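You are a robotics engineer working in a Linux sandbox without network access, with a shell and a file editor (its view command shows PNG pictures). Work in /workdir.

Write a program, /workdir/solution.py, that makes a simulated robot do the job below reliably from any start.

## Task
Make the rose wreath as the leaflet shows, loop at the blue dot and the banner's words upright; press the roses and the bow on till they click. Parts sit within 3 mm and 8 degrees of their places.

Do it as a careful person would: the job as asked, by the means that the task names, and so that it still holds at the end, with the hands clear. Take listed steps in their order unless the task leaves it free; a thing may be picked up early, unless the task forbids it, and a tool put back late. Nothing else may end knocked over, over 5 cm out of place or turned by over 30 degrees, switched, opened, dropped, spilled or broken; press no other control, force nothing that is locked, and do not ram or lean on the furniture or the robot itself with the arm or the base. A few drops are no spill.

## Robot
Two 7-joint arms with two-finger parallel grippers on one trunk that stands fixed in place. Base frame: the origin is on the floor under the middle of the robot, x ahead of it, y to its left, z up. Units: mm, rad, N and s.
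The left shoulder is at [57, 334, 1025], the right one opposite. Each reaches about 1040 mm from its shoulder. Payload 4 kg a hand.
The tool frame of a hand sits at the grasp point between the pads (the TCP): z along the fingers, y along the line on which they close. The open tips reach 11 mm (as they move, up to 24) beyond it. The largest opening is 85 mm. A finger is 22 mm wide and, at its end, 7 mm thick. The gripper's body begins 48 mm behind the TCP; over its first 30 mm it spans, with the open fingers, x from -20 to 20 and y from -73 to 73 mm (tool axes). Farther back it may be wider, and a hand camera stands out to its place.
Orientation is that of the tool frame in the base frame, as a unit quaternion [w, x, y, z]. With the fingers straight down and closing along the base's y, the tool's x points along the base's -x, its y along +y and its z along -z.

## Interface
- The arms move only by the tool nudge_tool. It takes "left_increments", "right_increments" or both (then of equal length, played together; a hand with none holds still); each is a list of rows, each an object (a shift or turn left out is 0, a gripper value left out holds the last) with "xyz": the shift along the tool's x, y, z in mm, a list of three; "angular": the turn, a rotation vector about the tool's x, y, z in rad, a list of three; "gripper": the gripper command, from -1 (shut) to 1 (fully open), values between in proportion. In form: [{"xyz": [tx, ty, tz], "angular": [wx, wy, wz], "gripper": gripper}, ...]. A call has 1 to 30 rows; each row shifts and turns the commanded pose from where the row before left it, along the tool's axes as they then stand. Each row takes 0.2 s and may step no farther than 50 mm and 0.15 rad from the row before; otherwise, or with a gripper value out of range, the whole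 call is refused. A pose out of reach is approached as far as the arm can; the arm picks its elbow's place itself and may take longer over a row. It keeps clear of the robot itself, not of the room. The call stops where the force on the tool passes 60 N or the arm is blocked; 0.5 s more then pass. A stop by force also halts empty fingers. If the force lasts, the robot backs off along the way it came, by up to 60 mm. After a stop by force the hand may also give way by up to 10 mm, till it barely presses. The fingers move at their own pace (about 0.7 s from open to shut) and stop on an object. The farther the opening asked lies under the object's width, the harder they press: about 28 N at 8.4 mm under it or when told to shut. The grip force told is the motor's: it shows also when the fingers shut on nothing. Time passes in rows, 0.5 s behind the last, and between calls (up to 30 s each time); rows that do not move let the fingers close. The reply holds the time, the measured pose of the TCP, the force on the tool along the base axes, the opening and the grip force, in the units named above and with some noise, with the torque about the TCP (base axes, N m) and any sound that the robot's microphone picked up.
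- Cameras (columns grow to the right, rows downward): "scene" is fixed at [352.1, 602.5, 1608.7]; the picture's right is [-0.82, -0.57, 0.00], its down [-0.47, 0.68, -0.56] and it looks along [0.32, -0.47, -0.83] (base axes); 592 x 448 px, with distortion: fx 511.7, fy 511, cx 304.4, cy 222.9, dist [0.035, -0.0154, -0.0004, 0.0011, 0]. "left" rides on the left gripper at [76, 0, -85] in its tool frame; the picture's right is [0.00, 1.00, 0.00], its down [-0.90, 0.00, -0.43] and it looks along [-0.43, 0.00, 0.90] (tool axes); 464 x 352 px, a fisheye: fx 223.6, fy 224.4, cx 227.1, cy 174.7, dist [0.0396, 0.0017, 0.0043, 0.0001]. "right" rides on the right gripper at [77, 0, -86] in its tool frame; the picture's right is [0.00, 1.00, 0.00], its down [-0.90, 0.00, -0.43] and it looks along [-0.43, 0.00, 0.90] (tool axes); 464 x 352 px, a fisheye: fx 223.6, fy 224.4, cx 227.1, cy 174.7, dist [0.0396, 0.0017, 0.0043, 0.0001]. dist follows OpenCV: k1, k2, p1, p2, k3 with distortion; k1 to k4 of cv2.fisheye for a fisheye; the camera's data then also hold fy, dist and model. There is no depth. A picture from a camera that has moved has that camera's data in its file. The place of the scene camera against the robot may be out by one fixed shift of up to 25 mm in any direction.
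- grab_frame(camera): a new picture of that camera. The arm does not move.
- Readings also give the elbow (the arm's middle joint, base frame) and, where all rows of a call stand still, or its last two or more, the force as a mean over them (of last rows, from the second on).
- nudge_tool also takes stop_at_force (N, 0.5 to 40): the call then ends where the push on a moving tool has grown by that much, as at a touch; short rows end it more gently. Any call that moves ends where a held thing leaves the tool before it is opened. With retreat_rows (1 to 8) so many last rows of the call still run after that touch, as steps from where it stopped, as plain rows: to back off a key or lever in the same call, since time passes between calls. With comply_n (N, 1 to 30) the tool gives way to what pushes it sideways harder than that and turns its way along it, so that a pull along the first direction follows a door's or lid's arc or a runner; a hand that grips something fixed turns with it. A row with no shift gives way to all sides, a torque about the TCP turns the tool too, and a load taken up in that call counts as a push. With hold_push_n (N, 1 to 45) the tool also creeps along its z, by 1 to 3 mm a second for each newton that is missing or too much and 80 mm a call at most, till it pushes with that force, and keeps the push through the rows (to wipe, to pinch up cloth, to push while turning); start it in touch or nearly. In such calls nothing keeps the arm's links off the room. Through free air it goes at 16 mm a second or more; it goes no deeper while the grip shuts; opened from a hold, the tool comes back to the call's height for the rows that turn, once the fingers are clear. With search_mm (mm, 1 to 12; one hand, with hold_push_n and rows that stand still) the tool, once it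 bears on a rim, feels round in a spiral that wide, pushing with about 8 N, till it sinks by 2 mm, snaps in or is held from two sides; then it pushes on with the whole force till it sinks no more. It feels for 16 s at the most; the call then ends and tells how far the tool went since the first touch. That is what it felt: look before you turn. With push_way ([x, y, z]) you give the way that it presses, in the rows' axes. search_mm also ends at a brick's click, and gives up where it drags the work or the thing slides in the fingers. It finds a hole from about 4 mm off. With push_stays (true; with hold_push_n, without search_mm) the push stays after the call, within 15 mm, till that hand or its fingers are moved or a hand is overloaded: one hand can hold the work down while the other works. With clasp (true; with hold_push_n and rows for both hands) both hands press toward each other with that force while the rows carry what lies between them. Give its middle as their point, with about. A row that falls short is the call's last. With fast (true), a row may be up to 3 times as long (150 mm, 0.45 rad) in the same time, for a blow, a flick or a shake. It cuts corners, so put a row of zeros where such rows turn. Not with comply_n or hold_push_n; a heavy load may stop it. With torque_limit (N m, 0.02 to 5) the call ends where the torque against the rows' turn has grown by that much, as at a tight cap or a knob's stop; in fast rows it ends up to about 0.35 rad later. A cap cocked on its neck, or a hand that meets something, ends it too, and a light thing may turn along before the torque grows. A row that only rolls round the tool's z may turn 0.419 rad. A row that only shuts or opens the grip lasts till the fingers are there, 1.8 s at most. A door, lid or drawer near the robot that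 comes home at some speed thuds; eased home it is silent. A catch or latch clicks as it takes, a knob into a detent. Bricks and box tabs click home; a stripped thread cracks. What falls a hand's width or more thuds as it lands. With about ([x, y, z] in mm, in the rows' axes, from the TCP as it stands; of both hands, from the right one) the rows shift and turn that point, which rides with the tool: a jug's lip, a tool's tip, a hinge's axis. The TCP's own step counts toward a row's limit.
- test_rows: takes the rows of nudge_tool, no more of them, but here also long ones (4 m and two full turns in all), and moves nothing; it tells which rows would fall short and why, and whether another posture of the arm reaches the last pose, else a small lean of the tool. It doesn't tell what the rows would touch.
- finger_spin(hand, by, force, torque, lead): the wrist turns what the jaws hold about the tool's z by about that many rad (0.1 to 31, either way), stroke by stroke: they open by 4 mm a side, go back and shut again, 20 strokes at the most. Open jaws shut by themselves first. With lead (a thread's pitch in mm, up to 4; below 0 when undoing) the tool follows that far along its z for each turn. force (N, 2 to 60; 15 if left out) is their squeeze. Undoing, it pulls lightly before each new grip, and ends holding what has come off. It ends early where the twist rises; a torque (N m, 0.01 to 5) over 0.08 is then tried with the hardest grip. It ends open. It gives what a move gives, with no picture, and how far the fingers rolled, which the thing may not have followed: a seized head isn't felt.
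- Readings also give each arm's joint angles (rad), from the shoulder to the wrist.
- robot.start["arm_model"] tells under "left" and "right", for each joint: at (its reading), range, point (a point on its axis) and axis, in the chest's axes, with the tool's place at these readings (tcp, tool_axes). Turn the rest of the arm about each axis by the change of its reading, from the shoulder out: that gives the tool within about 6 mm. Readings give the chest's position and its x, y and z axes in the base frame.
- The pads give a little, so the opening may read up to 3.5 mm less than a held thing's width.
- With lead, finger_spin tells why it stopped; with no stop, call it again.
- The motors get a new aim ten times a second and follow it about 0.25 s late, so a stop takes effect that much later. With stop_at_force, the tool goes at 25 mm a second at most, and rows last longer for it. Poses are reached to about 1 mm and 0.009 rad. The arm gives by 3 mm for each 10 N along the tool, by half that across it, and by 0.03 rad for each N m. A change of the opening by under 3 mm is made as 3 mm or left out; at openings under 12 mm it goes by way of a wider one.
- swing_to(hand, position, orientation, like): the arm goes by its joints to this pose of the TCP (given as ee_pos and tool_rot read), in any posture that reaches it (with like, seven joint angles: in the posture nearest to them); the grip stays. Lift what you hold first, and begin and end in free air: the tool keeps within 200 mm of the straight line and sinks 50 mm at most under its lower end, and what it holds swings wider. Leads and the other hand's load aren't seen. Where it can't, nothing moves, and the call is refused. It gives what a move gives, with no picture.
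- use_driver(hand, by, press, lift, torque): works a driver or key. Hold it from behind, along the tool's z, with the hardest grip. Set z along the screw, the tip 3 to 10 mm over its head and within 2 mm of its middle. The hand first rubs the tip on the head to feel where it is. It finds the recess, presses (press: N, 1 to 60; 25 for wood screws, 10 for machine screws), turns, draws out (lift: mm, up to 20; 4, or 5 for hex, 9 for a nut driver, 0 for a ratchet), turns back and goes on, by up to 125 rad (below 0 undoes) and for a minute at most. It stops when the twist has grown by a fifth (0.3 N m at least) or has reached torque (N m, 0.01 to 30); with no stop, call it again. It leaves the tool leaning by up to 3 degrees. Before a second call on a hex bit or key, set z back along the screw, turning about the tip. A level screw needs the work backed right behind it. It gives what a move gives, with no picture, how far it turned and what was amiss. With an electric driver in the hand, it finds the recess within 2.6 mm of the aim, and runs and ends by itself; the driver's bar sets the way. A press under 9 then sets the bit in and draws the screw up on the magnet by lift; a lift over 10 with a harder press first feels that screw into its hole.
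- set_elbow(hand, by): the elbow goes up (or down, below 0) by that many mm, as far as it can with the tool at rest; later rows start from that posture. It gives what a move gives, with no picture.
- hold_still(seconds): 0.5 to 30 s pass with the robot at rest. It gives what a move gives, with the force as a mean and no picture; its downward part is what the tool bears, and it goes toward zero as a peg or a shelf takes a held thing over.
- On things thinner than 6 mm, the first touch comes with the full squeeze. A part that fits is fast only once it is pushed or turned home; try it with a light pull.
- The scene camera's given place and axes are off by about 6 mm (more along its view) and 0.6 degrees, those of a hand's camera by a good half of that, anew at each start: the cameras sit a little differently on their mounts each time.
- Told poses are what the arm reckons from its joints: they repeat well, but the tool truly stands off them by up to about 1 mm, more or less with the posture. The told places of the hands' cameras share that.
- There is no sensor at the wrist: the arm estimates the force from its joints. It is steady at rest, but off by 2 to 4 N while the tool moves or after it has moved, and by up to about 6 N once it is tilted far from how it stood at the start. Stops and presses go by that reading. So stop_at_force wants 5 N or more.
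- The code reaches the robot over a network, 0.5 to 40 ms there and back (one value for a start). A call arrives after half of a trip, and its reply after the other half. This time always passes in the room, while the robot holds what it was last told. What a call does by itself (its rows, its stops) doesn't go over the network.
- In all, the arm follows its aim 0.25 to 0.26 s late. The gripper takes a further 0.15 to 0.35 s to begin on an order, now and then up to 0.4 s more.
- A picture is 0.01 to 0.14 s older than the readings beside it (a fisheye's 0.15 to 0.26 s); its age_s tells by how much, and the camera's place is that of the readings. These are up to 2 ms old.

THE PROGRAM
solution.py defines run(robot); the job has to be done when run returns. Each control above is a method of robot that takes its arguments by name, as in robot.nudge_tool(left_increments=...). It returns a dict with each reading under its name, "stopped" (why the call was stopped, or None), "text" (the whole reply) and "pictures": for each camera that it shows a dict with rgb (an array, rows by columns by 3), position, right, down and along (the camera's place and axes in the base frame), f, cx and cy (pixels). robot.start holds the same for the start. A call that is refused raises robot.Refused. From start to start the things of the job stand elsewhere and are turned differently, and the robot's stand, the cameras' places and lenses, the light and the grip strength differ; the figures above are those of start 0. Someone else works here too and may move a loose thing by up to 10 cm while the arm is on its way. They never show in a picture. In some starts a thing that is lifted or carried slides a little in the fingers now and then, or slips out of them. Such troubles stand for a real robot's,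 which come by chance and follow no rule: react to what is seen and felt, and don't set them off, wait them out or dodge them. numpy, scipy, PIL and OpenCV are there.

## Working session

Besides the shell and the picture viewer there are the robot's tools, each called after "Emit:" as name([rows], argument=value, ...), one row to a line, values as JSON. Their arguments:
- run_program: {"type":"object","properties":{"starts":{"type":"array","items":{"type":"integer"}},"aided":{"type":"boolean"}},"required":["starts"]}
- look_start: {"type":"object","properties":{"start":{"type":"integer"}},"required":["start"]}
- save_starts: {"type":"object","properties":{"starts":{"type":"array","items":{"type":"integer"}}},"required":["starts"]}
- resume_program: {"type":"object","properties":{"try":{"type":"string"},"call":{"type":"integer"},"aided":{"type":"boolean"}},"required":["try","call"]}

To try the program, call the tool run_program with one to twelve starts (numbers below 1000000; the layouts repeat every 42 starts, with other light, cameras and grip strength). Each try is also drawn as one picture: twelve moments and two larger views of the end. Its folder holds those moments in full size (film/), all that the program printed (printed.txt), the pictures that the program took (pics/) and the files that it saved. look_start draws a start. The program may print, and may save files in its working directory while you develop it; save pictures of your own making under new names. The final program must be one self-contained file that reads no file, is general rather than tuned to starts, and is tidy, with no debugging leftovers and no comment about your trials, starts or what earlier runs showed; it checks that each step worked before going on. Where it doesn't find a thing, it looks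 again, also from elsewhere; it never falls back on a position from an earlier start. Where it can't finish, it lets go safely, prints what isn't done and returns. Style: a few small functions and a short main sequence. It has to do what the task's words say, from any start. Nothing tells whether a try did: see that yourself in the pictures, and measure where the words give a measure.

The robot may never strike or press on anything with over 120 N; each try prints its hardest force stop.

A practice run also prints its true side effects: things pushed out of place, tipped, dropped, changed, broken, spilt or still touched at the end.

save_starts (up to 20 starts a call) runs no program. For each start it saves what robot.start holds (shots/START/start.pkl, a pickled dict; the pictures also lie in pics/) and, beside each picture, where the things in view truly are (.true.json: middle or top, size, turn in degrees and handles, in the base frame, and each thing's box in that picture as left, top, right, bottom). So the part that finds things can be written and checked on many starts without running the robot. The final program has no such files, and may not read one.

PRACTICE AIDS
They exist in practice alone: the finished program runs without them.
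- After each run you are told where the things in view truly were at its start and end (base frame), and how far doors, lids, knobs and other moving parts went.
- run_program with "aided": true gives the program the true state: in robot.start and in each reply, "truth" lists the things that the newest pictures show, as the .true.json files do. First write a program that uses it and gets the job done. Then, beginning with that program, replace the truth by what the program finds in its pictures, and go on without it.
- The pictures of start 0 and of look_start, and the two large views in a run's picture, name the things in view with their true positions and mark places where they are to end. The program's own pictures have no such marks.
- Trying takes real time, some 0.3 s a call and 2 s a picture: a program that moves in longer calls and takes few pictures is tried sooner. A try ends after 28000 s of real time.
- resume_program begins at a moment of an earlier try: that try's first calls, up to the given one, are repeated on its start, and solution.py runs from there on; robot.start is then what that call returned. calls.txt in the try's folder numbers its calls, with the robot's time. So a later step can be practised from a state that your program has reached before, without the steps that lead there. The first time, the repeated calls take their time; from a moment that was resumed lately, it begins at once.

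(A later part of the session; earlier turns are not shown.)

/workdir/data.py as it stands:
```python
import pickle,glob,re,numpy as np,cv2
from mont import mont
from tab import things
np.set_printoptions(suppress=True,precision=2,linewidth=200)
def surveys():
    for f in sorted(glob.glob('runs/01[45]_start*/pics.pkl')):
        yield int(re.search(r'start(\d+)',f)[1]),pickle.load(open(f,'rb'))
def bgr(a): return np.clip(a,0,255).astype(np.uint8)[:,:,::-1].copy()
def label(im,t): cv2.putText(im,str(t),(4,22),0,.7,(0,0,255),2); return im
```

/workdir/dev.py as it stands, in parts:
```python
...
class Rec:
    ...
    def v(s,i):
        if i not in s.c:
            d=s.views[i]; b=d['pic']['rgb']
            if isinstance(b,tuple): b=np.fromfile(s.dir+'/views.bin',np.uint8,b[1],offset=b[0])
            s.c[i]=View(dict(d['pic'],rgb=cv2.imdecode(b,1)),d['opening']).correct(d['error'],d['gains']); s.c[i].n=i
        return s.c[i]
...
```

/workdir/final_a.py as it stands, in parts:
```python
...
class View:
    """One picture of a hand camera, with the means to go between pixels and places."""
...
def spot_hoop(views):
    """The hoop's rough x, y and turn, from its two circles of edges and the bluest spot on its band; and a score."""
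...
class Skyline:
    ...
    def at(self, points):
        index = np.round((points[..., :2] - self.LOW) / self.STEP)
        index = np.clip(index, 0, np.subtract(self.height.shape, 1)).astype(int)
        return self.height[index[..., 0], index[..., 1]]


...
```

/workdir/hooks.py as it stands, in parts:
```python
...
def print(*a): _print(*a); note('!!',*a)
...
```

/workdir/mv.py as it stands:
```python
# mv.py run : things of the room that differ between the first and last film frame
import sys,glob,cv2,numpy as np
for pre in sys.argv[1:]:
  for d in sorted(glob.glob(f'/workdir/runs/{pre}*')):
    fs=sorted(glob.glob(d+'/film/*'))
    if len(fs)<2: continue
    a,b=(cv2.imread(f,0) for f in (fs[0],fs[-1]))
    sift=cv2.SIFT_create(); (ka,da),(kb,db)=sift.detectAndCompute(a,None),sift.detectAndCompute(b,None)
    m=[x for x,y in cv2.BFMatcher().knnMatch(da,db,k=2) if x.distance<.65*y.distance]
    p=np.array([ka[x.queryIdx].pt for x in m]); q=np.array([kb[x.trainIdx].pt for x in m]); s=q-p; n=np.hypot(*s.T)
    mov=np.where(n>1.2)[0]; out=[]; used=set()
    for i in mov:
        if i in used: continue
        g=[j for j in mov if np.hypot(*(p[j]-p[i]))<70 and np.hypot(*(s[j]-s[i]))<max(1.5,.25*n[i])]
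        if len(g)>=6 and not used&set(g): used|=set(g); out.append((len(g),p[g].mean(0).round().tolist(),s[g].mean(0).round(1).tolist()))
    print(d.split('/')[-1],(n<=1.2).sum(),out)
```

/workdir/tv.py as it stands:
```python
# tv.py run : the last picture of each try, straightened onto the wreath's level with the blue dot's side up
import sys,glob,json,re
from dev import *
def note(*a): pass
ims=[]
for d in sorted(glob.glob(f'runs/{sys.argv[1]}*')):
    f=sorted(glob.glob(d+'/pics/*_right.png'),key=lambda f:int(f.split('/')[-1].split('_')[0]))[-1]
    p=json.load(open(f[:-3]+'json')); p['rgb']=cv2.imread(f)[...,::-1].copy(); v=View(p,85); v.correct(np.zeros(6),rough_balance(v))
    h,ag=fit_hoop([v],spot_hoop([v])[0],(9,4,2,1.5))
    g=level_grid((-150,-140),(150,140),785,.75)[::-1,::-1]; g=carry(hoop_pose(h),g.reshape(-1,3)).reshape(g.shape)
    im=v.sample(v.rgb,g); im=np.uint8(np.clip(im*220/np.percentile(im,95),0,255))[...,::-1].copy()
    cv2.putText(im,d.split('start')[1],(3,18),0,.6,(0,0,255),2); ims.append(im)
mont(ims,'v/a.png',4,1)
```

View /workdir/v/a.png

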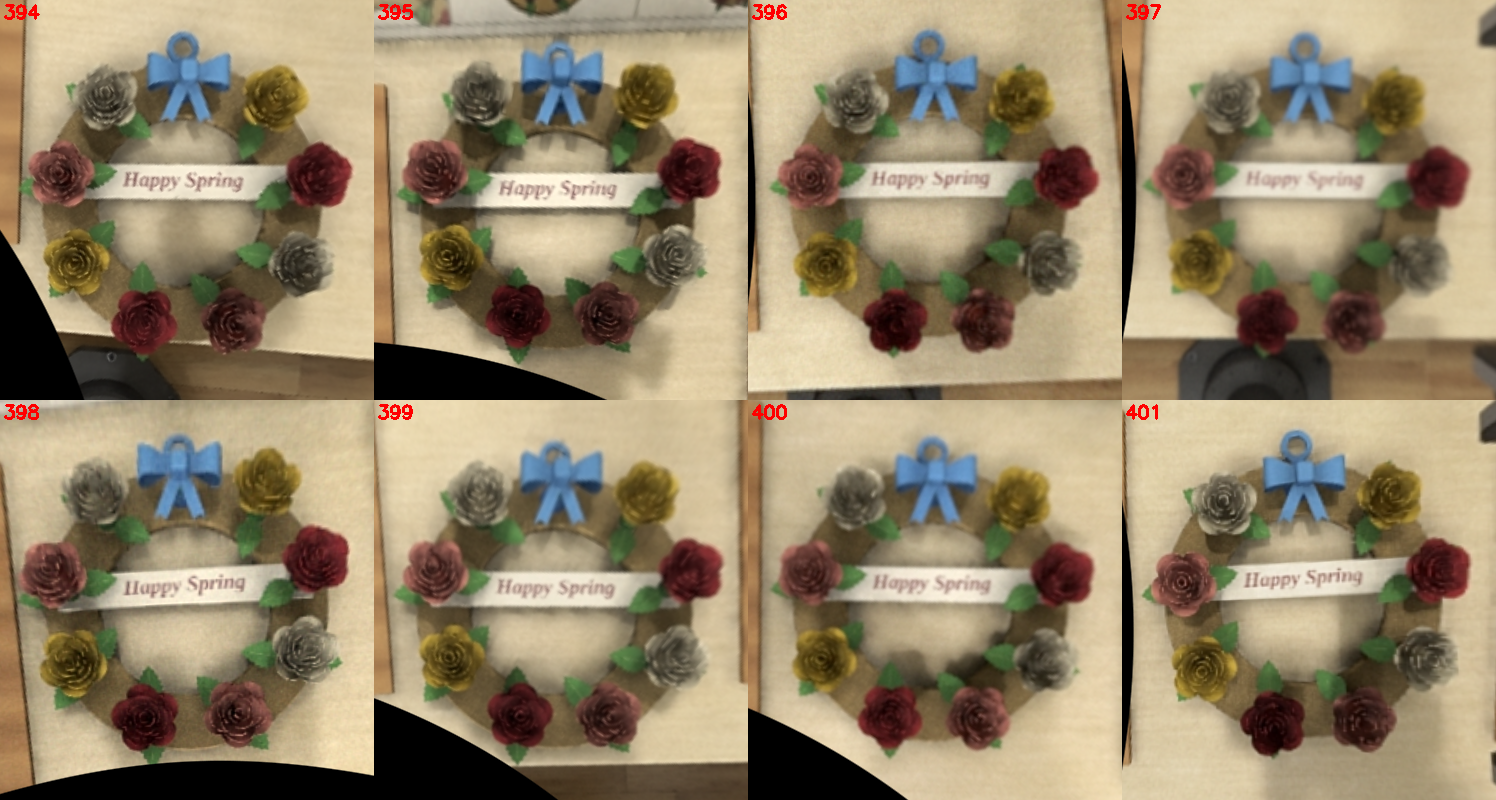

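```bash
cd /workdir; cat > t73.py <<'E'
import sys,glob,json
from dev import *
def note(*a): pass
d='runs/'+sys.argv[1]; fs=sorted(glob.glob(d+'/pics/*t.png'),key=lambda f:int(f.split('/')[-1].split('_')[0]))
for f in fs[:int(sys.argv[2])]:
    p=json.load(open(f[:-3]+'json')); p['rgb']=cv2.imread(f)[...,::-1].copy(); v=View(p,85); h,s=spot_hoop([v])
    print(f.split('/')[-1][:-4],'cam',v.at.round(),'hoop',h.round(),round(float(s),2))
E
python t73.py 079_start397 14; head -22 runs/079_start397/calls.txt | tr '\n' ';'
```

```text
000_left cam [ 426.  210. 1086.] hoop [624. -45. 352.] 0.48
000_right cam [ 419. -223. 1140.] hoop [615. -51.  29.] 0.6
005_left cam [ 446.  280. 1086.] hoop [624. -45. 352.] 0.48
006_right cam [ 446. -279. 1084.] hoop [615. -51.   2.] 0.62
012_right cam [ 578.  -38. 1005.] hoop [621. -45. 359.] 0.47
014_right cam [577. -92. 930.] hoop [567. -36.   1.] 0.39
017_right cam [677. -32. 932.] hoop [582. -15. 349.] 0.28
019_right cam [557.   7. 996.] hoop [561. -27. 359.] 0.4
022_right cam [ 642. -128.  996.] hoop [567. -42.   2.] 0.46
024_right cam [659.  -4. 931.] hoop [570. -36.   2.] 0.4
026_right cam [605. -92. 931.] hoop [567. -36. 357.] 0.37
029_right cam [ 644.  -91. 1045.] hoop [561. -39.   0.] 0.56
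033_right cam [ 516.  -30. 1004.] hoop [558. -30.   1.] 0.42
035_right cam [519. -84. 931.] hoop [546. -33.   1.] 0.39
1 1.3 s swing_to;2 2.4 s nudge_tool;3 3.7 s swing_to;4 4.8 s nudge_tool;5 4.8 s grab_frame;6 4.8 s grab_frame;7 6.8 s nudge_tool;8 8.8 s nudge_tool;9 11.9 s nudge_tool;10 11.9 s grab_frame;11 13.5 s nudge_tool;12 13.5 s grab_frame;13 17.3 s nudge_tool;14 17.3 s grab_frame;15 19.1 s nudge_tool;16 19.1 s grab_frame;17 22.4 s nudge_tool;18 22.4 s grab_frame;19 24.2 s nudge_tool;20 24.2 s grab_frame;21 26.8 s nudge_tool;22 26.8 s grab_frame;
```

Emit:
run_program(starts=[402,403,404,405,406,407,408,409])

```text
start 402: the program ran to its end; ended at 1069 s after 766 calls; force stops 0; side effects: none; picture: runs/080_start402/film.png
truly, at the start (base frame, mm): wreath hoop middle [735.0, -73.0, 765.0], turned -90.0 degrees; greeting banner middle [792.0, 211.0, 769.0], turned -88.0 degrees; hanging loop middle [701.0, 119.0, 769.0], turned -178.0 degrees; leaf pair middle [580.0, 297.0, 768.0], turned -88.0 degrees; leaf pair middle [582.0, 205.0, 768.0], turned -88.0 degrees; leaf pair middle [585.0, 113.0, 768.0], turned -88.0 degrees; leaf pair middle [638.0, 299.0, 768.0], turned -88.0 degrees; leaf pair middle [640.0, 207.0, 768.0], turned -88.0 degrees; leaf pair middle [643.0, 115.0, 768.0], turned -88.0 degrees; leaf pair middle [696.0, 300.0, 768.0], turned -88.0 degrees; leaf pair middle [698.0, 208.0, 768.0], turned -88.0 degrees; wreath rose middle [715.0, -424.0, 774.0], turned 29.0 degrees; wreath rose middle [563.0, -258.0, 774.0], turned -128.0 degrees; wreath rose middle [842.0, -397.0, 774.0], turned 3.0 degrees; wreath rose middle [559.0, -457.0, 774.0], turned 176.0 degrees; wreath rose middle [700.0, -555.0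, 765.0], turned 29.0 degrees
truly, at the end (base frame, mm): wreath hoop middle [605.0, -72.0, 765.0], turned -90.0 degrees; greeting banner middle [621.0, -71.0, 761.0], turned -90.0 degrees; hanging loop middle [716.0, -72.0, 765.0], turned -89.0 degrees; leaf pair middle [559.0, -152.0, 767.0], turned -99.0 degrees; leaf pair middle [558.0, 9.0, 767.0], turned -39.0 degrees; leaf pair middle [518.0, -104.0, 767.0], turned -139.0 degrees; leaf pair middle [517.0, -40.0, 767.0], turned -179.0 degrees; leaf pair middle [621.0, -164.0, 767.0], turned -62.0 degrees; leaf pair middle [677.0, -131.0, 767.0], turned -18.0 degrees; leaf pair middle [621.0, 20.0, 767.0], turned -80.0 degrees; leaf pair middle [676.0, -12.0, 767.0], turned -120.0 degrees; wreath rose middle [676.0, -12.0, 789.0], turned -4.0 degrees; wreath rose middle [620.0, 20.0, 789.0], turned -104.0 degrees; wreath rose middle [676.0, -132.0, 789.0], turned 28.0 degrees; wreath rose middle [621.0, -164.0, 789.0], turned -112.0 degrees; wreath rose middle [517.0, -104.0, 789.0], turned 97.0 degrees
The wreath is done.

start 403: the program ran to its end; ended at 954 s after 689 calls; force stops 0; side effects: none; picture: runs/080_start403/film.png
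truly, at the start (base frame, mm): wreath hoop middle [617.0, -132.0, 765.0], turned 5.0 degrees; greeting banner middle [735.0, 155.0, 769.0], turned -90.0 degrees; hanging loop middle [641.0, 66.0, 769.0], turned 180.0 degrees; leaf pair middle [525.0, 247.0, 768.0], turned -90.0 degrees; leaf pair middle [525.0, 155.0, 768.0], turned -90.0 degrees; leaf pair middle [525.0, 63.0, 768.0], turned -90.0 degrees; leaf pair middle [583.0, 247.0, 768.0], turned -90.0 degrees; leaf pair middle [583.0, 155.0, 768.0], turned -90.0 degrees; leaf pair middle [583.0, 63.0, 768.0], turned -90.0 degrees; leaf pair middle [641.0, 247.0, 768.0], turned -90.0 degrees; leaf pair middle [641.0, 155.0, 768.0], turned -90.0 degrees; wreath rose middle [646.0, -421.0, 774.0], turned 107.0 degrees; wreath rose middle [555.0, -299.0, 774.0], turned -4.0 degrees; wreath rose middle [715.0, -437.0, 774.0], turned 108.0 degrees; wreath rose middle [499.0, -589.0, 768.0], turned -109.0 degrees; wreath rose middle [624.0, -491.0, 774.0], turned 98.0 degrees
truly, at the end (base frame, mm): wreath hoop middle [552.0, -162.0, 765.0], turned 6.0 degrees; greeting banner middle [550.0, -146.0, 761.0], turned 6.0 degrees; hanging loop middle [541.0, -51.0, 765.0], turned 6.0 degrees; leaf pair middle [642.0, -137.0, 767.0], turned 36.0 degrees; leaf pair middle [637.0, -201.0, 767.0], turned 176.0 degrees; leaf pair middle [605.0, -86.0, 767.0], turned -103.0 degrees; leaf pair middle [593.0, -246.0, 767.0], turned -43.0 degrees; leaf pair middle [460.0, -156.0, 767.0], turned -164.0 degrees; leaf pair middle [486.0, -97.0, 767.0], turned -24.0 degrees; leaf pair middle [530.0, -253.0, 767.0], turned -84.0 degrees; leaf pair middle [477.0, -217.0, 767.0], turned -124.0 degrees; wreath rose middle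 [486.0, -97.0, 789.0], turned 136.0 degrees; wreath rose middle [593.0, -246.0, 789.0], turned -34.0 degrees; wreath rose middle [477.0, -217.0, 789.0], turned 141.0 degrees; wreath rose middle [642.0, -137.0, 789.0], turned -62.0 degrees; wreath rose middle [460.0, -155.0, 789.0], turned 121.0 degrees
Peg 7: the left arm was stopped: stopped in row 6 (left hand): the held thing left the tool; the commanded pose is now the measured one.
The wreath is done.

start 404: the program ran to its end; ended at 987 s after 747 calls; force stops 0; side effects: none; picture: runs/080_start404/film.png
truly, at the start (base frame, mm): wreath hoop middle [591.0, 10.0, 765.0], turned -95.0 degrees; greeting banner middle [677.0, 298.0, 769.0], turned -91.0 degrees; hanging loop middle [582.0, 211.0, 769.0], turned 179.0 degrees; leaf pair middle [469.0, 393.0, 768.0], turned -91.0 degrees; leaf pair middle [467.0, 301.0, 768.0], turned -91.0 degrees; leaf pair middle [466.0, 209.0, 768.0], turned -91.0 degrees; leaf pair middle [527.0, 392.0, 768.0], turned -91.0 degrees; leaf pair middle [525.0, 300.0, 768.0], turned -91.0 degrees; leaf pair middle [524.0, 208.0, 768.0], turned -91.0 degrees; leaf pair middle [585.0, 391.0, 768.0], turned -91.0 degrees; leaf pair middle [583.0, 300.0, 768.0], turned -91.0 degrees; wreath rose middle [585.0, -306.0, 774.0], turned -124.0 degrees; wreath rose middle [518.0, -224.0, 774.0], turned 147.0 degrees; wreath rose middle [701.0, -281.0, 774.0], turned 93.0 degrees; wreath rose middle [457.0, -361.0, 774.0], turned 179.0 degrees; wreath rose middle [594.0, -415.0, 774.0], turned 4.0 degrees
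truly, at the end (base frame, mm): wreath hoop middle [590.0, 13.0, 765.0], turned -95.0 degrees; greeting banner middle [606.0, 11.0, 761.0], turned -95.0 degrees; hanging loop middle [701.0, 3.0, 765.0], turned -95.0 degrees; leaf pair middle [598.0, -80.0, 767.0], turned -63.0 degrees; leaf pair middle [550.0, 97.0, 767.0], turned -45.0 degrees; leaf pair middle [655.0, -53.0, 767.0], turned -24.0 degrees; leaf pair middle [536.0, -63.0, 767.0], turned -105.0 degrees; leaf pair middle [613.0, 103.0, 767.0], turned -85.0 degrees; leaf pair middle [505.0, 51.0, 767.0], turned -5.0 degrees; leaf pair middle [665.0, 66.0, 767.0], turned -124.0 degrees; leaf pair middle [500.0, -11.0, 767.0], turned -144.0 degrees; wreath rose middle [666.0, 66.0, 789.0], turned 140.0 degrees; wreath rose middle [614.0, 103.0, 789.0], turned 135.0 degrees; wreath rose middle [656.0, -53.0, 789.0], turned 110.0 degrees; wreath rose middle [505.0, 52.0, 789.0], turned -160.0 degrees; wreath rose middle [500.0, -12.0, 789.0], turned 49.0 degrees
Peg 4: the right arm was stopped: stopped in row 8 (right hand): the held thing left the tool; the commanded pose is now the measured one.
The wreath is done.

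start 405: the program ran to its end; ended at 1097 s after 778 calls; force stops 0; side effects: none; picture: runs/080_start405/film.png
truly, at the start (base frame, mm): wreath hoop middle [693.0, -92.0, 765.0], turned -90.0 degrees; greeting banner middle [723.0, 196.0, 769.0], turned -91.0 degrees; hanging loop middle [627.0, 110.0, 769.0], turned 179.0 degrees; leaf pair middle [515.0, 293.0, 768.0], turned -91.0 degrees; leaf pair middle [513.0, 201.0, 768.0], turned -91.0 degrees; leaf pair middle [511.0, 109.0, 768.0], turned -91.0 degrees; leaf pair middle [573.0, 292.0, 768.0], turned -91.0 degrees; leaf pair middle [571.0, 200.0, 768.0], turned -91.0 degrees; leaf pair middle [569.0, 108.0, 768.0], turned -91.0 degrees; leaf pair middle [631.0, 291.0, 768.0], turned -91.0 degrees; leaf pair middle [629.0, 199.0, 768.0], turned -91.0 degrees; wreath rose middle [642.0, -415.0, 774.0], turned 22.0 degrees; wreath rose middle [510.0, -278.0, 774.0], turned 118.0 degrees; wreath rose middle [705.0, -343.0, 774.0], turned -92.0 degrees; wreath rose middle [468.0, -502.0, 765.0], turned 153.0 degrees; wreath rose middle [665.0, -489.0, 774.0], turned 165.0 degrees
truly, at the end (base frame, mm): wreath hoop middle [594.0, -91.0, 765.0], turned -89.0 degrees; greeting banner middle [609.0, -91.0, 761.0], turned -89.0 degrees; hanging loop middle [705.0, -89.0, 765.0], turned -90.0 degrees; leaf pair middle [546.0, -11.0, 767.0], turned -39.0 degrees; leaf pair middle [612.0, -183.0, 767.0], turned -59.0 degrees; leaf pair middle [666.0, -149.0, 767.0], turned -18.0 degrees; leaf pair middle [664.0, -30.0, 767.0], turned -119.0 degrees; leaf pair middle [549.0, -172.0, 767.0], turned -99.0 degrees; leaf pair middle [505.0, -61.0, 767.0], turned -178.0 degrees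; leaf pair middle [507.0, -125.0, 767.0], turned -138.0 degrees; leaf pair middle [608.0, 1.0, 767.0], turned -78.0 degrees; wreath rose middle [664.0, -30.0, 789.0], turned 57.0 degrees; wreath rose middle [507.0, -125.0, 789.0], turned 142.0 degrees; wreath rose middle [546.0, -11.0, 789.0], turned -61.0 degrees; wreath rose middle [612.0, -182.0, 789.0], turned -127.0 degrees; wreath rose middle [608.0, 1.0, 789.0], turned -142.0 degrees
The wreath is done.

start 406: the program ran to its end; ended at 1090 s after 788 calls; force stops 0; side effects: none; picture: runs/080_start406/film.png
truly, at the start (base frame, mm): wreath hoop middle [691.0, 7.0, 765.0], turned -96.0 degrees; greeting banner middle [735.0, 310.0, 769.0], turned -88.0 degrees; hanging loop middle [645.0, 217.0, 769.0], turned -178.0 degrees; leaf pair middle [521.0, 393.0, 768.0], turned -88.0 degrees; leaf pair middle [525.0, 301.0, 768.0], turned -88.0 degrees; leaf pair middle [529.0, 209.0, 768.0], turned -88.0 degrees; leaf pair middle [579.0, 396.0, 768.0], turned -88.0 degrees; leaf pair middle [583.0, 304.0, 768.0], turned -88.0 degrees; leaf pair middle [587.0, 212.0, 768.0], turned -88.0 degrees; leaf pair middle [637.0, 398.0, 768.0], turned -88.0 degrees; leaf pair middle [641.0, 306.0, 768.0], turned -88.0 degrees; wreath rose middle [614.0, -328.0, 774.0], turned 134.0 degrees; wreath rose middle [577.0, -203.0, 774.0], turned -120.0 degrees; wreath rose middle [781.0, -319.0, 774.0], turned 92.0 degrees; wreath rose middle [575.0, -402.0, 774.0], turned -75.0 degrees; wreath rose middle [714.0, -375.0, 774.0], turned 26.0 degrees
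truly, at the end (base frame, mm): wreath hoop middle [622.0, 11.0, 765.0], turned -95.0 degrees; greeting banner middle [637.0, 11.0, 761.0], turned -95.0 degrees; hanging loop middle [733.0, 2.0, 765.0], turned -94.0 degrees; leaf pair middle [699.0, 64.0, 767.0], turned -127.0 degrees; leaf pair middle [532.0, -12.0, 767.0], turned -145.0 degrees; leaf pair middle [687.0, -54.0, 767.0], turned -25.0 degrees; leaf pair middle [629.0, -81.0, 767.0], turned -65.0 degrees; leaf pair middle [538.0, 51.0, 767.0], turned -5.0 degrees; leaf pair middle [568.0, -64.0, 767.0], turned -105.0 degrees; leaf pair middle [583.0, 96.0, 767.0], turned -45.0 degrees; wreath rose middle [698.0, 64.0, 789.0], turned 35.0 degrees; wreath rose middle [646.0, 101.0, 789.0], turned 97.0 degrees; wreath rose middle [583.0, 96.0, 789.0], turned 134.0 degrees; wreath rose middle [538.0, 51.0, 789.0], turned 50.0 degrees; wreath rose middle [532.0, -12.0, 789.0], turned 67.0 degrees; wreath rose middle [568.0, -65.0, 789.0], turned -72.0 degrees
Peg 4: the right arm was stopped: stopped in row 4 (right hand): the held thing left the tool; the commanded pose is now the measured one.
The wreath is done.

start 407: the program ran to its end; ended at 1034 s after 731 calls; force stops 0; side effects: none; picture: runs/080_start407/film.png
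truly, at the start (base frame, mm): wreath hoop middle [636.0, -77.0, 765.0], turned -94.0 degrees; greeting banner middle [732.0, 209.0, 769.0], turned -88.0 degrees; hanging loop middle [641.0, 117.0, 769.0], turned -178.0 degrees; leaf pair middle [520.0, 295.0, 768.0], turned -88.0 degrees; leaf pair middle [522.0, 203.0, 768.0], turned -88.0 degrees; leaf pair middle [525.0, 111.0, 768.0], turned -88.0 degrees; leaf pair middle [578.0, 297.0, 768.0], turned -88.0 degrees; leaf pair middle [580.0, 205.0, 768.0], turned -88.0 degrees; leaf pair middle [583.0, 113.0, 768.0], turned -88.0 degrees; leaf pair middle [636.0, 298.0, 768.0], turned -88.0 degrees; leaf pair middle [638.0, 206.0, 768.0], turned -88.0 degrees; wreath rose middle [627.0, -364.0, 774.0], turned 125.0 degrees; wreath rose middle [487.0, -298.0, 768.0], turned 47.0 degrees; wreath rose middle [725.0, -416.0, 774.0], turned 103.0 degrees; wreath rose middle [578.0, -459.0, 774.0], turned 11.0 degrees; wreath rose middle [675.0, -491.0, 774.0], turned -79.0 degrees
truly, at the end (base frame, mm): wreath hoop middle [603.0, -77.0, 765.0], turned -94.0 degrees; greeting banner middle [619.0, -78.0, 761.0], turned -94.0 degrees; hanging loop middle [714.0, -85.0, 765.0], turned -94.0 degrees; leaf pair middle [612.0, -169.0, 767.0], turned -64.0 degrees; leaf pair middle [513.0, -102.0, 767.0], turned -143.0 degrees; leaf pair middle [517.0, -39.0, 767.0], turned 176.0 degrees; leaf pair middle [625.0, 13.0, 767.0], turned -84.0 degrees; leaf pair middle [550.0, -153.0, 767.0], turned -103.0 degrees; leaf pair middle [669.0, -141.0, 767.0], turned -23.0 degrees; leaf pair middle [562.0, 7.0, 767.0], turned -44.0 degrees; leaf pair middle [678.0, -22.0, 767.0], turned -124.0 degrees; wreath rose middle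 [678.0, -22.0, 789.0], turned 157.0 degrees; wreath rose middle [513.0, -102.0, 789.0], turned 62.0 degrees; wreath rose middle [562.0, 7.0, 789.0], turned 147.0 degrees; wreath rose middle [518.0, -39.0, 789.0], turned -15.0 degrees; wreath rose middle [626.0, 13.0, 789.0], turned -31.0 degrees
The wreath is done.

start 408: the program ran to its end; ended at 933 s after 698 calls; force stops 0; side effects: none; picture: runs/080_start408/film.png
truly, at the start (base frame, mm): wreath hoop middle [582.0, -19.0, 765.0], turned -89.0 degrees; greeting banner middle [685.0, 255.0, 769.0], turned -90.0 degrees; hanging loop middle [591.0, 166.0, 769.0], turned 180.0 degrees; leaf pair middle [475.0, 347.0, 768.0], turned -90.0 degrees; leaf pair middle [475.0, 255.0, 768.0], turned -90.0 degrees; leaf pair middle [475.0, 163.0, 768.0], turned -90.0 degrees; leaf pair middle [533.0, 347.0, 768.0], turned -90.0 degrees; leaf pair middle [533.0, 255.0, 768.0], turned -90.0 degrees; leaf pair middle [533.0, 163.0, 768.0], turned -90.0 degrees; leaf pair middle [591.0, 347.0, 768.0], turned -90.0 degrees; leaf pair middle [591.0, 255.0, 768.0], turned -90.0 degrees; wreath rose middle [631.0, -336.0, 774.0], turned 56.0 degrees; wreath rose middle [472.0, -282.0, 774.0], turned 113.0 degrees; wreath rose middle [757.0, -333.0, 765.0], turned 119.0 degrees; wreath rose middle [480.0, -494.0, 768.0], turned 25.0 degrees; wreath rose middle [594.0, -429.0, 774.0], turned -87.0 degrees
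truly, at the end (base frame, mm): wreath hoop middle [582.0, -20.0, 765.0], turned -89.0 degrees; greeting banner middle [598.0, -20.0, 761.0], turned -89.0 degrees; hanging loop middle [693.0, -19.0, 765.0], turned -89.0 degrees; leaf pair middle [599.0, -112.0, 767.0], turned -59.0 degrees; leaf pair middle [654.0, -79.0, 767.0], turned -19.0 degrees; leaf pair middle [537.0, -101.0, 767.0], turned -99.0 degrees; leaf pair middle [535.0, 60.0, 767.0], turned -39.0 degrees; leaf pair middle [653.0, 40.0, 767.0], turned -119.0 degrees; leaf pair middle [597.0, 72.0, 767.0], turned -79.0 degrees; leaf pair middle [494.0, 10.0, 767.0], turned -179.0 degrees; leaf pair middle [495.0, -53.0, 767.0], turned -139.0 degrees; wreath rose middle [653.0, 40.0, 789.0], turned 89.0 degrees; wreath rose middle [495.0, -53.0, 789.0], turned 142.0 degrees; wreath rose middle [654.0, -79.0, 789.0], turned -143.0 degrees; wreath rose middle [599.0, -112.0, 789.0], turned 18.0 degrees; wreath rose middle [597.0, 72.0, 789.0], turned -43.0 degrees
The wreath is done.

start 409: the program ran to its end; ended at 1073 s after 767 calls; force stops 0; side effects: none; picture: runs/080_start409/film.png
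truly, at the start (base frame, mm): wreath hoop middle [696.0, -137.0, 765.0], turned -89.0 degrees; greeting banner middle [735.0, 155.0, 769.0], turned -90.0 degrees; hanging loop middle [641.0, 66.0, 769.0], turned 180.0 degrees; leaf pair middle [525.0, 247.0, 768.0], turned -90.0 degrees; leaf pair middle [525.0, 155.0, 768.0], turned -90.0 degrees; leaf pair middle [525.0, 63.0, 768.0], turned -90.0 degrees; leaf pair middle [583.0, 247.0, 768.0], turned -90.0 degrees; leaf pair middle [583.0, 155.0, 768.0], turned -90.0 degrees; leaf pair middle [583.0, 63.0, 768.0], turned -90.0 degrees; leaf pair middle [641.0, 247.0, 768.0], turned -90.0 degrees; leaf pair middle [641.0, 155.0, 768.0], turned -90.0 degrees; wreath rose middle [591.0, -436.0, 774.0], turned -49.0 degrees; wreath rose middle [557.0, -329.0, 774.0], turned 153.0 degrees; wreath rose middle [692.0, -443.0, 774.0], turned -156.0 degrees; wreath rose middle [531.0, -571.0, 774.0], turned -67.0 degrees; wreath rose middle [650.0, -572.0, 774.0], turned 175.0 degrees
truly, at the end (base frame, mm): wreath hoop middle [559.0, -133.0, 765.0], turned -88.0 degrees; greeting banner middle [574.0, -132.0, 761.0], turned -88.0 degrees; hanging loop middle [670.0, -129.0, 765.0], turned -88.0 degrees; leaf pair middle [578.0, -224.0, 767.0], turned -59.0 degrees; leaf pair middle [632.0, -190.0, 767.0], turned -18.0 degrees; leaf pair middle [516.0, -215.0, 767.0], turned -98.0 degrees; leaf pair middle [509.0, -55.0, 767.0], turned -37.0 degrees; leaf pair middle [473.0, -168.0, 767.0], turned -138.0 degrees; leaf pair middle [470.0, -104.0, 767.0], turned -178.0 degrees; leaf pair middle [628.0, -71.0, 767.0], turned -118.0 degrees; leaf pair middle [571.0, -41.0, 767.0], turned -78.0 degrees; wreath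 rose middle [628.0, -71.0, 789.0], turned -6.0 degrees; wreath rose middle [572.0, -41.0, 789.0], turned -171.0 degrees; wreath rose middle [509.0, -55.0, 789.0], turned -118.0 degrees; wreath rose middle [578.0, -224.0, 789.0], turned -65.0 degrees; wreath rose middle [473.0, -168.0, 789.0], turned -144.0 degrees
The wreath is done.
```

```bash
cd /workdir; python mv.py 080 | grep -v "\[\]$"; python tv.py 080
```

```text
(no output)
```

View /workdir/v/a.png

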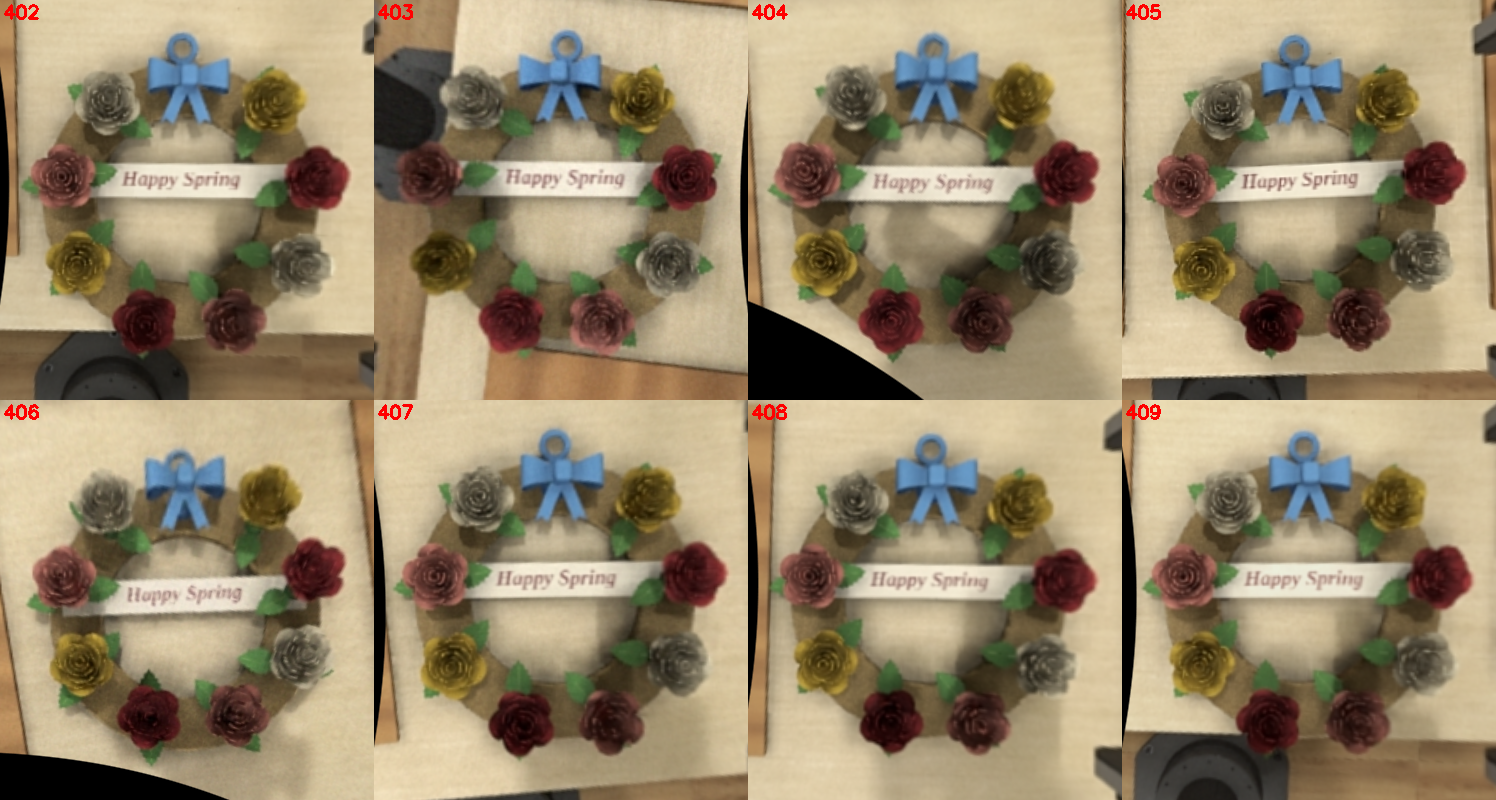

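```bash
cd /workdir && cmp solution.py final_a.py && wc -l solution.py && grep -nE "open\(|pickle|truth|imwrite|\.save\(" solution.py | head; ls -d */ | head -30
```

```text
1733 solution.py
p/
p_045/
p_046/
p_048/
p_057/
p_062/
p_070/
p_075/
pics/
runs/
shots/
src/
start0/
v/
```

Emit:
run_program(starts=[410,411,412,413,414])

```text
start 410: the program ran to its end; ended at 834 s after 626 calls; force stops 0; side effects: none; picture: runs/081_start410/film.png
truly, at the start (base frame, mm): wreath hoop middle [525.0, 8.0, 765.0], turned -89.0 degrees; greeting banner middle [635.0, 305.0, 769.0], turned -90.0 degrees; hanging loop middle [541.0, 216.0, 769.0], turned 180.0 degrees; leaf pair middle [425.0, 397.0, 768.0], turned -90.0 degrees; leaf pair middle [425.0, 305.0, 768.0], turned -90.0 degrees; leaf pair middle [425.0, 213.0, 768.0], turned -90.0 degrees; leaf pair middle [483.0, 397.0, 768.0], turned -90.0 degrees; leaf pair middle [483.0, 305.0, 768.0], turned -90.0 degrees; leaf pair middle [483.0, 213.0, 768.0], turned -90.0 degrees; leaf pair middle [541.0, 397.0, 768.0], turned -90.0 degrees; leaf pair middle [541.0, 305.0, 768.0], turned -90.0 degrees; wreath rose middle [519.0, -267.0, 774.0], turned -171.0 degrees; wreath rose middle [443.0, -190.0, 774.0], turned 103.0 degrees; wreath rose middle [672.0, -290.0, 774.0], turned 139.0 degrees; wreath rose middle [464.0, -396.0, 774.0], turned -61.0 degrees; wreath rose middle [551.0, -370.0, 774.0], turned -90.0 degrees
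truly, at the end (base frame, mm): wreath hoop middle [523.0, 6.0, 765.0], turned -89.0 degrees; greeting banner middle [540.0, 7.0, 761.0], turned -89.0 degrees; hanging loop middle [634.0, 8.0, 765.0], turned -89.0 degrees; leaf pair middle [435.0, 37.0, 767.0], turned -179.0 degrees; leaf pair middle [477.0, -75.0, 767.0], turned -98.0 degrees; leaf pair middle [595.0, -52.0, 767.0], turned -19.0 degrees; leaf pair middle [538.0, 99.0, 767.0], turned -78.0 degrees; leaf pair middle [475.0, 86.0, 767.0], turned -39.0 degrees; leaf pair middle [593.0, 67.0, 767.0], turned -118.0 degrees; leaf pair middle [436.0, -27.0, 767.0], turned -139.0 degrees; leaf pair middle [541.0, -84.0, 767.0], turned -58.0 degrees; wreath rose middle [593.0, 67.0, 789.0], turned -139.0 degrees; wreath rose middle [538.0, 98.0, 789.0], turned 129.0 degrees; wreath rose middle [475.0, 86.0, 789.0], turned -177.0 degrees; wreath rose middle [541.0, -85.0, 789.0], turned -8.0 degrees; wreath rose middle [436.0, -27.0, 789.0], turned -44.0 degrees
The wreath is done.

start 411: the program ran to its end; ended at 1098 s after 798 calls; force stops 0; side effects: none; picture: runs/081_start411/film.png
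truly, at the start (base frame, mm): wreath hoop middle [637.0, -49.0, 765.0], turned -93.0 degrees; greeting banner middle [687.0, 248.0, 769.0], turned -92.0 degrees; hanging loop middle [590.0, 162.0, 769.0], turned 178.0 degrees; leaf pair middle [481.0, 347.0, 768.0], turned -92.0 degrees; leaf pair middle [477.0, 255.0, 768.0], turned -92.0 degrees; leaf pair middle [474.0, 163.0, 768.0], turned -92.0 degrees; leaf pair middle [539.0, 345.0, 768.0], turned -92.0 degrees; leaf pair middle [535.0, 253.0, 768.0], turned -92.0 degrees; leaf pair middle [532.0, 161.0, 768.0], turned -92.0 degrees; leaf pair middle [596.0, 343.0, 768.0], turned -92.0 degrees; leaf pair middle [593.0, 251.0, 768.0], turned -92.0 degrees; wreath rose middle [541.0, -394.0, 774.0], turned -85.0 degrees; wreath rose middle [428.0, -221.0, 765.0], turned 113.0 degrees; wreath rose middle [709.0, -332.0, 774.0], turned -61.0 degrees; wreath rose middle [474.0, -435.0, 774.0], turned 165.0 degrees; wreath rose middle [574.0, -483.0, 774.0], turned 34.0 degrees
truly, at the end (base frame, mm): wreath hoop middle [620.0, -46.0, 765.0], turned -93.0 degrees; greeting banner middle [637.0, -46.0, 761.0], turned -93.0 degrees; hanging loop middle [731.0, -52.0, 765.0], turned -93.0 degrees; leaf pair middle [632.0, -138.0, 767.0], turned -63.0 degrees; leaf pair middle [569.0, -123.0, 767.0], turned -103.0 degrees; leaf pair middle [534.0, -9.0, 767.0], turned 177.0 degrees; leaf pair middle [578.0, 37.0, 767.0], turned -43.0 degrees; leaf pair middle [531.0, -72.0, 767.0], turned -142.0 degrees; leaf pair middle [688.0, -109.0, 767.0], turned -22.0 degrees; leaf pair middle [695.0, 10.0, 767.0], turned -123.0 degrees; leaf pair middle [642.0, 45.0, 767.0], turned -82.0 degrees; wreath rose middle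 [569.0, -124.0, 789.0], turned -53.0 degrees; wreath rose middle [531.0, -73.0, 789.0], turned 43.0 degrees; wreath rose middle [688.0, -110.0, 789.0], turned -47.0 degrees; wreath rose middle [631.0, -138.0, 789.0], turned -141.0 degrees; wreath rose middle [641.0, 45.0, 789.0], turned 81.0 degrees
The wreath is done.

start 412: the program ran to its end; ended at 928 s after 684 calls; force stops 0; side effects: none; picture: runs/081_start412/film.png
truly, at the start (base frame, mm): wreath hoop middle [689.0, -9.0, 765.0], turned -89.0 degrees; greeting banner middle [784.0, 288.0, 769.0], turned -97.0 degrees; hanging loop middle [679.0, 212.0, 769.0], turned 173.0 degrees; leaf pair middle [588.0, 406.0, 768.0], turned -97.0 degrees; leaf pair middle [576.0, 315.0, 768.0], turned -97.0 degrees; leaf pair middle [564.0, 224.0, 768.0], turned -97.0 degrees; leaf pair middle [645.0, 399.0, 768.0], turned -97.0 degrees; leaf pair middle [633.0, 307.0, 768.0], turned -97.0 degrees; leaf pair middle [621.0, 216.0, 768.0], turned -97.0 degrees; leaf pair middle [703.0, 391.0, 768.0], turned -97.0 degrees; leaf pair middle [691.0, 300.0, 768.0], turned -97.0 degrees; wreath rose middle [691.0, -276.0, 774.0], turned 132.0 degrees; wreath rose middle [570.0, -189.0, 774.0], turned -89.0 degrees; wreath rose middle [769.0, -309.0, 774.0], turned -117.0 degrees; wreath rose middle [591.0, -410.0, 774.0], turned -55.0 degrees; wreath rose middle [693.0, -418.0, 774.0], turned 147.0 degrees
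truly, at the end (base frame, mm): wreath hoop middle [624.0, -6.0, 765.0], turned -90.0 degrees; greeting banner middle [640.0, -6.0, 761.0], turned -90.0 degrees; hanging loop middle [735.0, -5.0, 765.0], turned -90.0 degrees; leaf pair middle [577.0, -87.0, 767.0], turned -100.0 degrees; leaf pair middle [536.0, 26.0, 767.0], turned -179.0 degrees; leaf pair middle [537.0, -38.0, 767.0], turned -139.0 degrees; leaf pair middle [577.0, 74.0, 767.0], turned -39.0 degrees; leaf pair middle [695.0, -66.0, 767.0], turned -19.0 degrees; leaf pair middle [640.0, -97.0, 767.0], turned -60.0 degrees; leaf pair middle [640.0, 85.0, 767.0], turned 102.0 degrees; leaf pair middle [694.0, 54.0, 767.0], turned -120.0 degrees; wreath rose middle [695.0, 54.0, 789.0], turned 41.0 degrees; wreath rose middle [639.0, 85.0, 789.0], turned 135.0 degrees; wreath rose middle [577.0, 74.0, 789.0], turned -76.0 degrees; wreath rose middle [536.0, 25.0, 789.0], turned -86.0 degrees; wreath rose middle [536.0, -38.0, 789.0], turned -175.0 degrees
The wreath is done.

start 413: the program ran to its end; ended at 795 s after 614 calls; force stops 0; side effects: none; picture: runs/081_start413/film.png
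truly, at the start (base frame, mm): wreath hoop middle [534.0, -14.0, 765.0], turned -91.0 degrees; greeting banner middle [637.0, 308.0, 769.0], turned -87.0 degrees; hanging loop middle [547.0, 214.0, 769.0], turned -177.0 degrees; leaf pair middle [423.0, 390.0, 768.0], turned -87.0 degrees; leaf pair middle [427.0, 298.0, 768.0], turned -87.0 degrees; leaf pair middle [432.0, 206.0, 768.0], turned -87.0 degrees; leaf pair middle [481.0, 393.0, 768.0], turned -87.0 degrees; leaf pair middle [485.0, 301.0, 768.0], turned -87.0 degrees; leaf pair middle [489.0, 209.0, 768.0], turned -87.0 degrees; leaf pair middle [539.0, 395.0, 768.0], turned -87.0 degrees; leaf pair middle [543.0, 303.0, 768.0], turned -87.0 degrees; wreath rose middle [543.0, -289.0, 774.0], turned 158.0 degrees; wreath rose middle [399.0, -191.0, 774.0], turned 120.0 degrees; wreath rose middle [621.0, -285.0, 774.0], turned 143.0 degrees; wreath rose middle [425.0, -431.0, 774.0], turned 91.0 degrees; wreath rose middle [535.0, -369.0, 774.0], turned -35.0 degrees
truly, at the end (base frame, mm): wreath hoop middle [533.0, -9.0, 765.0], turned -90.0 degrees; greeting banner middle [550.0, -9.0, 761.0], turned -90.0 degrees; hanging loop middle [645.0, -9.0, 765.0], turned -90.0 degrees; leaf pair middle [486.0, 71.0, 767.0], turned -39.0 degrees; leaf pair middle [605.0, -69.0, 767.0], turned -20.0 degrees; leaf pair middle [446.0, -41.0, 767.0], turned -139.0 degrees; leaf pair middle [446.0, 23.0, 767.0], turned -179.0 degrees; leaf pair middle [549.0, 83.0, 767.0], turned -80.0 degrees; leaf pair middle [550.0, -100.0, 767.0], turned -59.0 degrees; leaf pair middle [604.0, 51.0, 767.0], turned -120.0 degrees; leaf pair middle [488.0, -90.0, 767.0], turned -99.0 degrees; wreath rose middle [604.0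, 51.0, 789.0], turned -168.0 degrees; wreath rose middle [549.0, 82.0, 789.0], turned 140.0 degrees; wreath rose middle [605.0, -69.0, 789.0], turned 171.0 degrees; wreath rose middle [550.0, -101.0, 789.0], turned 148.0 degrees; wreath rose middle [446.0, -42.0, 789.0], turned 0.0 degrees
The wreath is done.

start 414: the program ran to its end; ended at 967 s after 694 calls; force stops 0; side effects: none; picture: runs/081_start414/film.png
truly, at the start (base frame, mm): wreath hoop middle [651.0, 64.0, 765.0], turned -85.0 degrees; greeting banner middle [742.0, 349.0, 769.0], turned -92.0 degrees; hanging loop middle [645.0, 263.0, 769.0], turned 178.0 degrees; leaf pair middle [535.0, 448.0, 768.0], turned -92.0 degrees; leaf pair middle [532.0, 356.0, 768.0], turned -92.0 degrees; leaf pair middle [529.0, 264.0, 768.0], turned -92.0 degrees; leaf pair middle [593.0, 446.0, 768.0], turned -92.0 degrees; leaf pair middle [590.0, 354.0, 768.0], turned -92.0 degrees; leaf pair middle [587.0, 262.0, 768.0], turned -92.0 degrees; leaf pair middle [651.0, 444.0, 768.0], turned -92.0 degrees; leaf pair middle [648.0, 352.0, 768.0], turned -92.0 degrees; wreath rose middle [631.0, -256.0, 774.0], turned 55.0 degrees; wreath rose middle [571.0, -153.0, 774.0], turned -90.0 degrees; wreath rose middle [784.0, -260.0, 774.0], turned 5.0 degrees; wreath rose middle [480.0, -356.0, 768.0], turned -64.0 degrees; wreath rose middle [645.0, -362.0, 774.0], turned 46.0 degrees
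truly, at the end (base frame, mm): wreath hoop middle [611.0, 68.0, 765.0], turned -84.0 degrees; greeting banner middle [627.0, 70.0, 761.0], turned -83.0 degrees; hanging loop middle [722.0, 80.0, 765.0], turned -84.0 degrees; leaf pair middle [637.0, -22.0, 767.0], turned -53.0 degrees; leaf pair middle [520.0, 90.0, 767.0], turned -173.0 degrees; leaf pair middle [574.0, -17.0, 767.0], turned -93.0 degrees; leaf pair middle [616.0, 161.0, 767.0], turned 107.0 degrees; leaf pair middle [675.0, 135.0, 767.0], turned -114.0 degrees; leaf pair middle [555.0, 143.0, 767.0], turned -33.0 degrees; leaf pair middle [528.0, 26.0, 767.0], turned -135.0 degrees; leaf pair middle [689.0, 16.0, 767.0], turned -13.0 degrees; wreath rose middle [574.0, -17.0, 789.0], turned 72.0 degrees; wreath rose middle [617.0, 161.0, 789.0], turned -70.0 degrees; wreath rose middle [556.0, 143.0, 789.0], turned 47.0 degrees; wreath rose middle [637.0, -21.0, 789.0], turned -1.0 degrees; wreath rose middle [527.0, 26.0, 789.0], turned 91.0 degrees
The wreath is done.
```

```bash
cd /workdir && python mv.py 081; python tv.py 081; cp v/a.png v/top081.png; for s in 410 411 412 413 414; do echo == $s; cat runs/081_start$s/printed.txt; done; cat mv.py | head -40
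```

```text
081_start410 411 []
081_start411 343 []
081_start412 479 []
081_start413 84 []
081_start414 344 []
== 410
The wreath is done.
== 411
The wreath is done.
== 412
The wreath is done.
== 413
The wreath is done.
== 414
The wreath is done.
# mv.py run : things of the room that differ between the first and last film frame
import sys,glob,cv2,numpy as np
for pre in sys.argv[1:]:
  for d in sorted(glob.glob(f'/workdir/runs/{pre}*')):
    fs=sorted(glob.glob(d+'/film/*'))
    if len(fs)<2: continue
    a,b=(cv2.imread(f,0) for f in (fs[0],fs[-1]))
    sift=cv2.SIFT_create(); (ka,da),(kb,db)=sift.detectAndCompute(a,None),sift.detectAndCompute(b,None)
    m=[x for x,y in cv2.BFMatcher().knnMatch(da,db,k=2) if x.distance<.65*y.distance]
    p=np.array([ka[x.queryIdx].pt for x in m]); q=np.array([kb[x.trainIdx].pt for x in m]); s=q-p; n=np.hypot(*s.T)
    mov=np.where(n>1.2)[0]; out=[]; used=set()
    for i in mov:
        if i in used: continue
        g=[j for j in mov if np.hypot(*(p[j]-p[i]))<70 and np.hypot(*(s[j]-s[i]))<max(1.5,.25*n[i])]
        if len(g)>=6 and not used&set(g): used|=set(g); out.append((len(g),p[g].mean(0).round().tolist(),s[g].mean(0).round(1).tolist()))
    print(d.split('/')[-1],(n<=1.2).sum(),out)
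```

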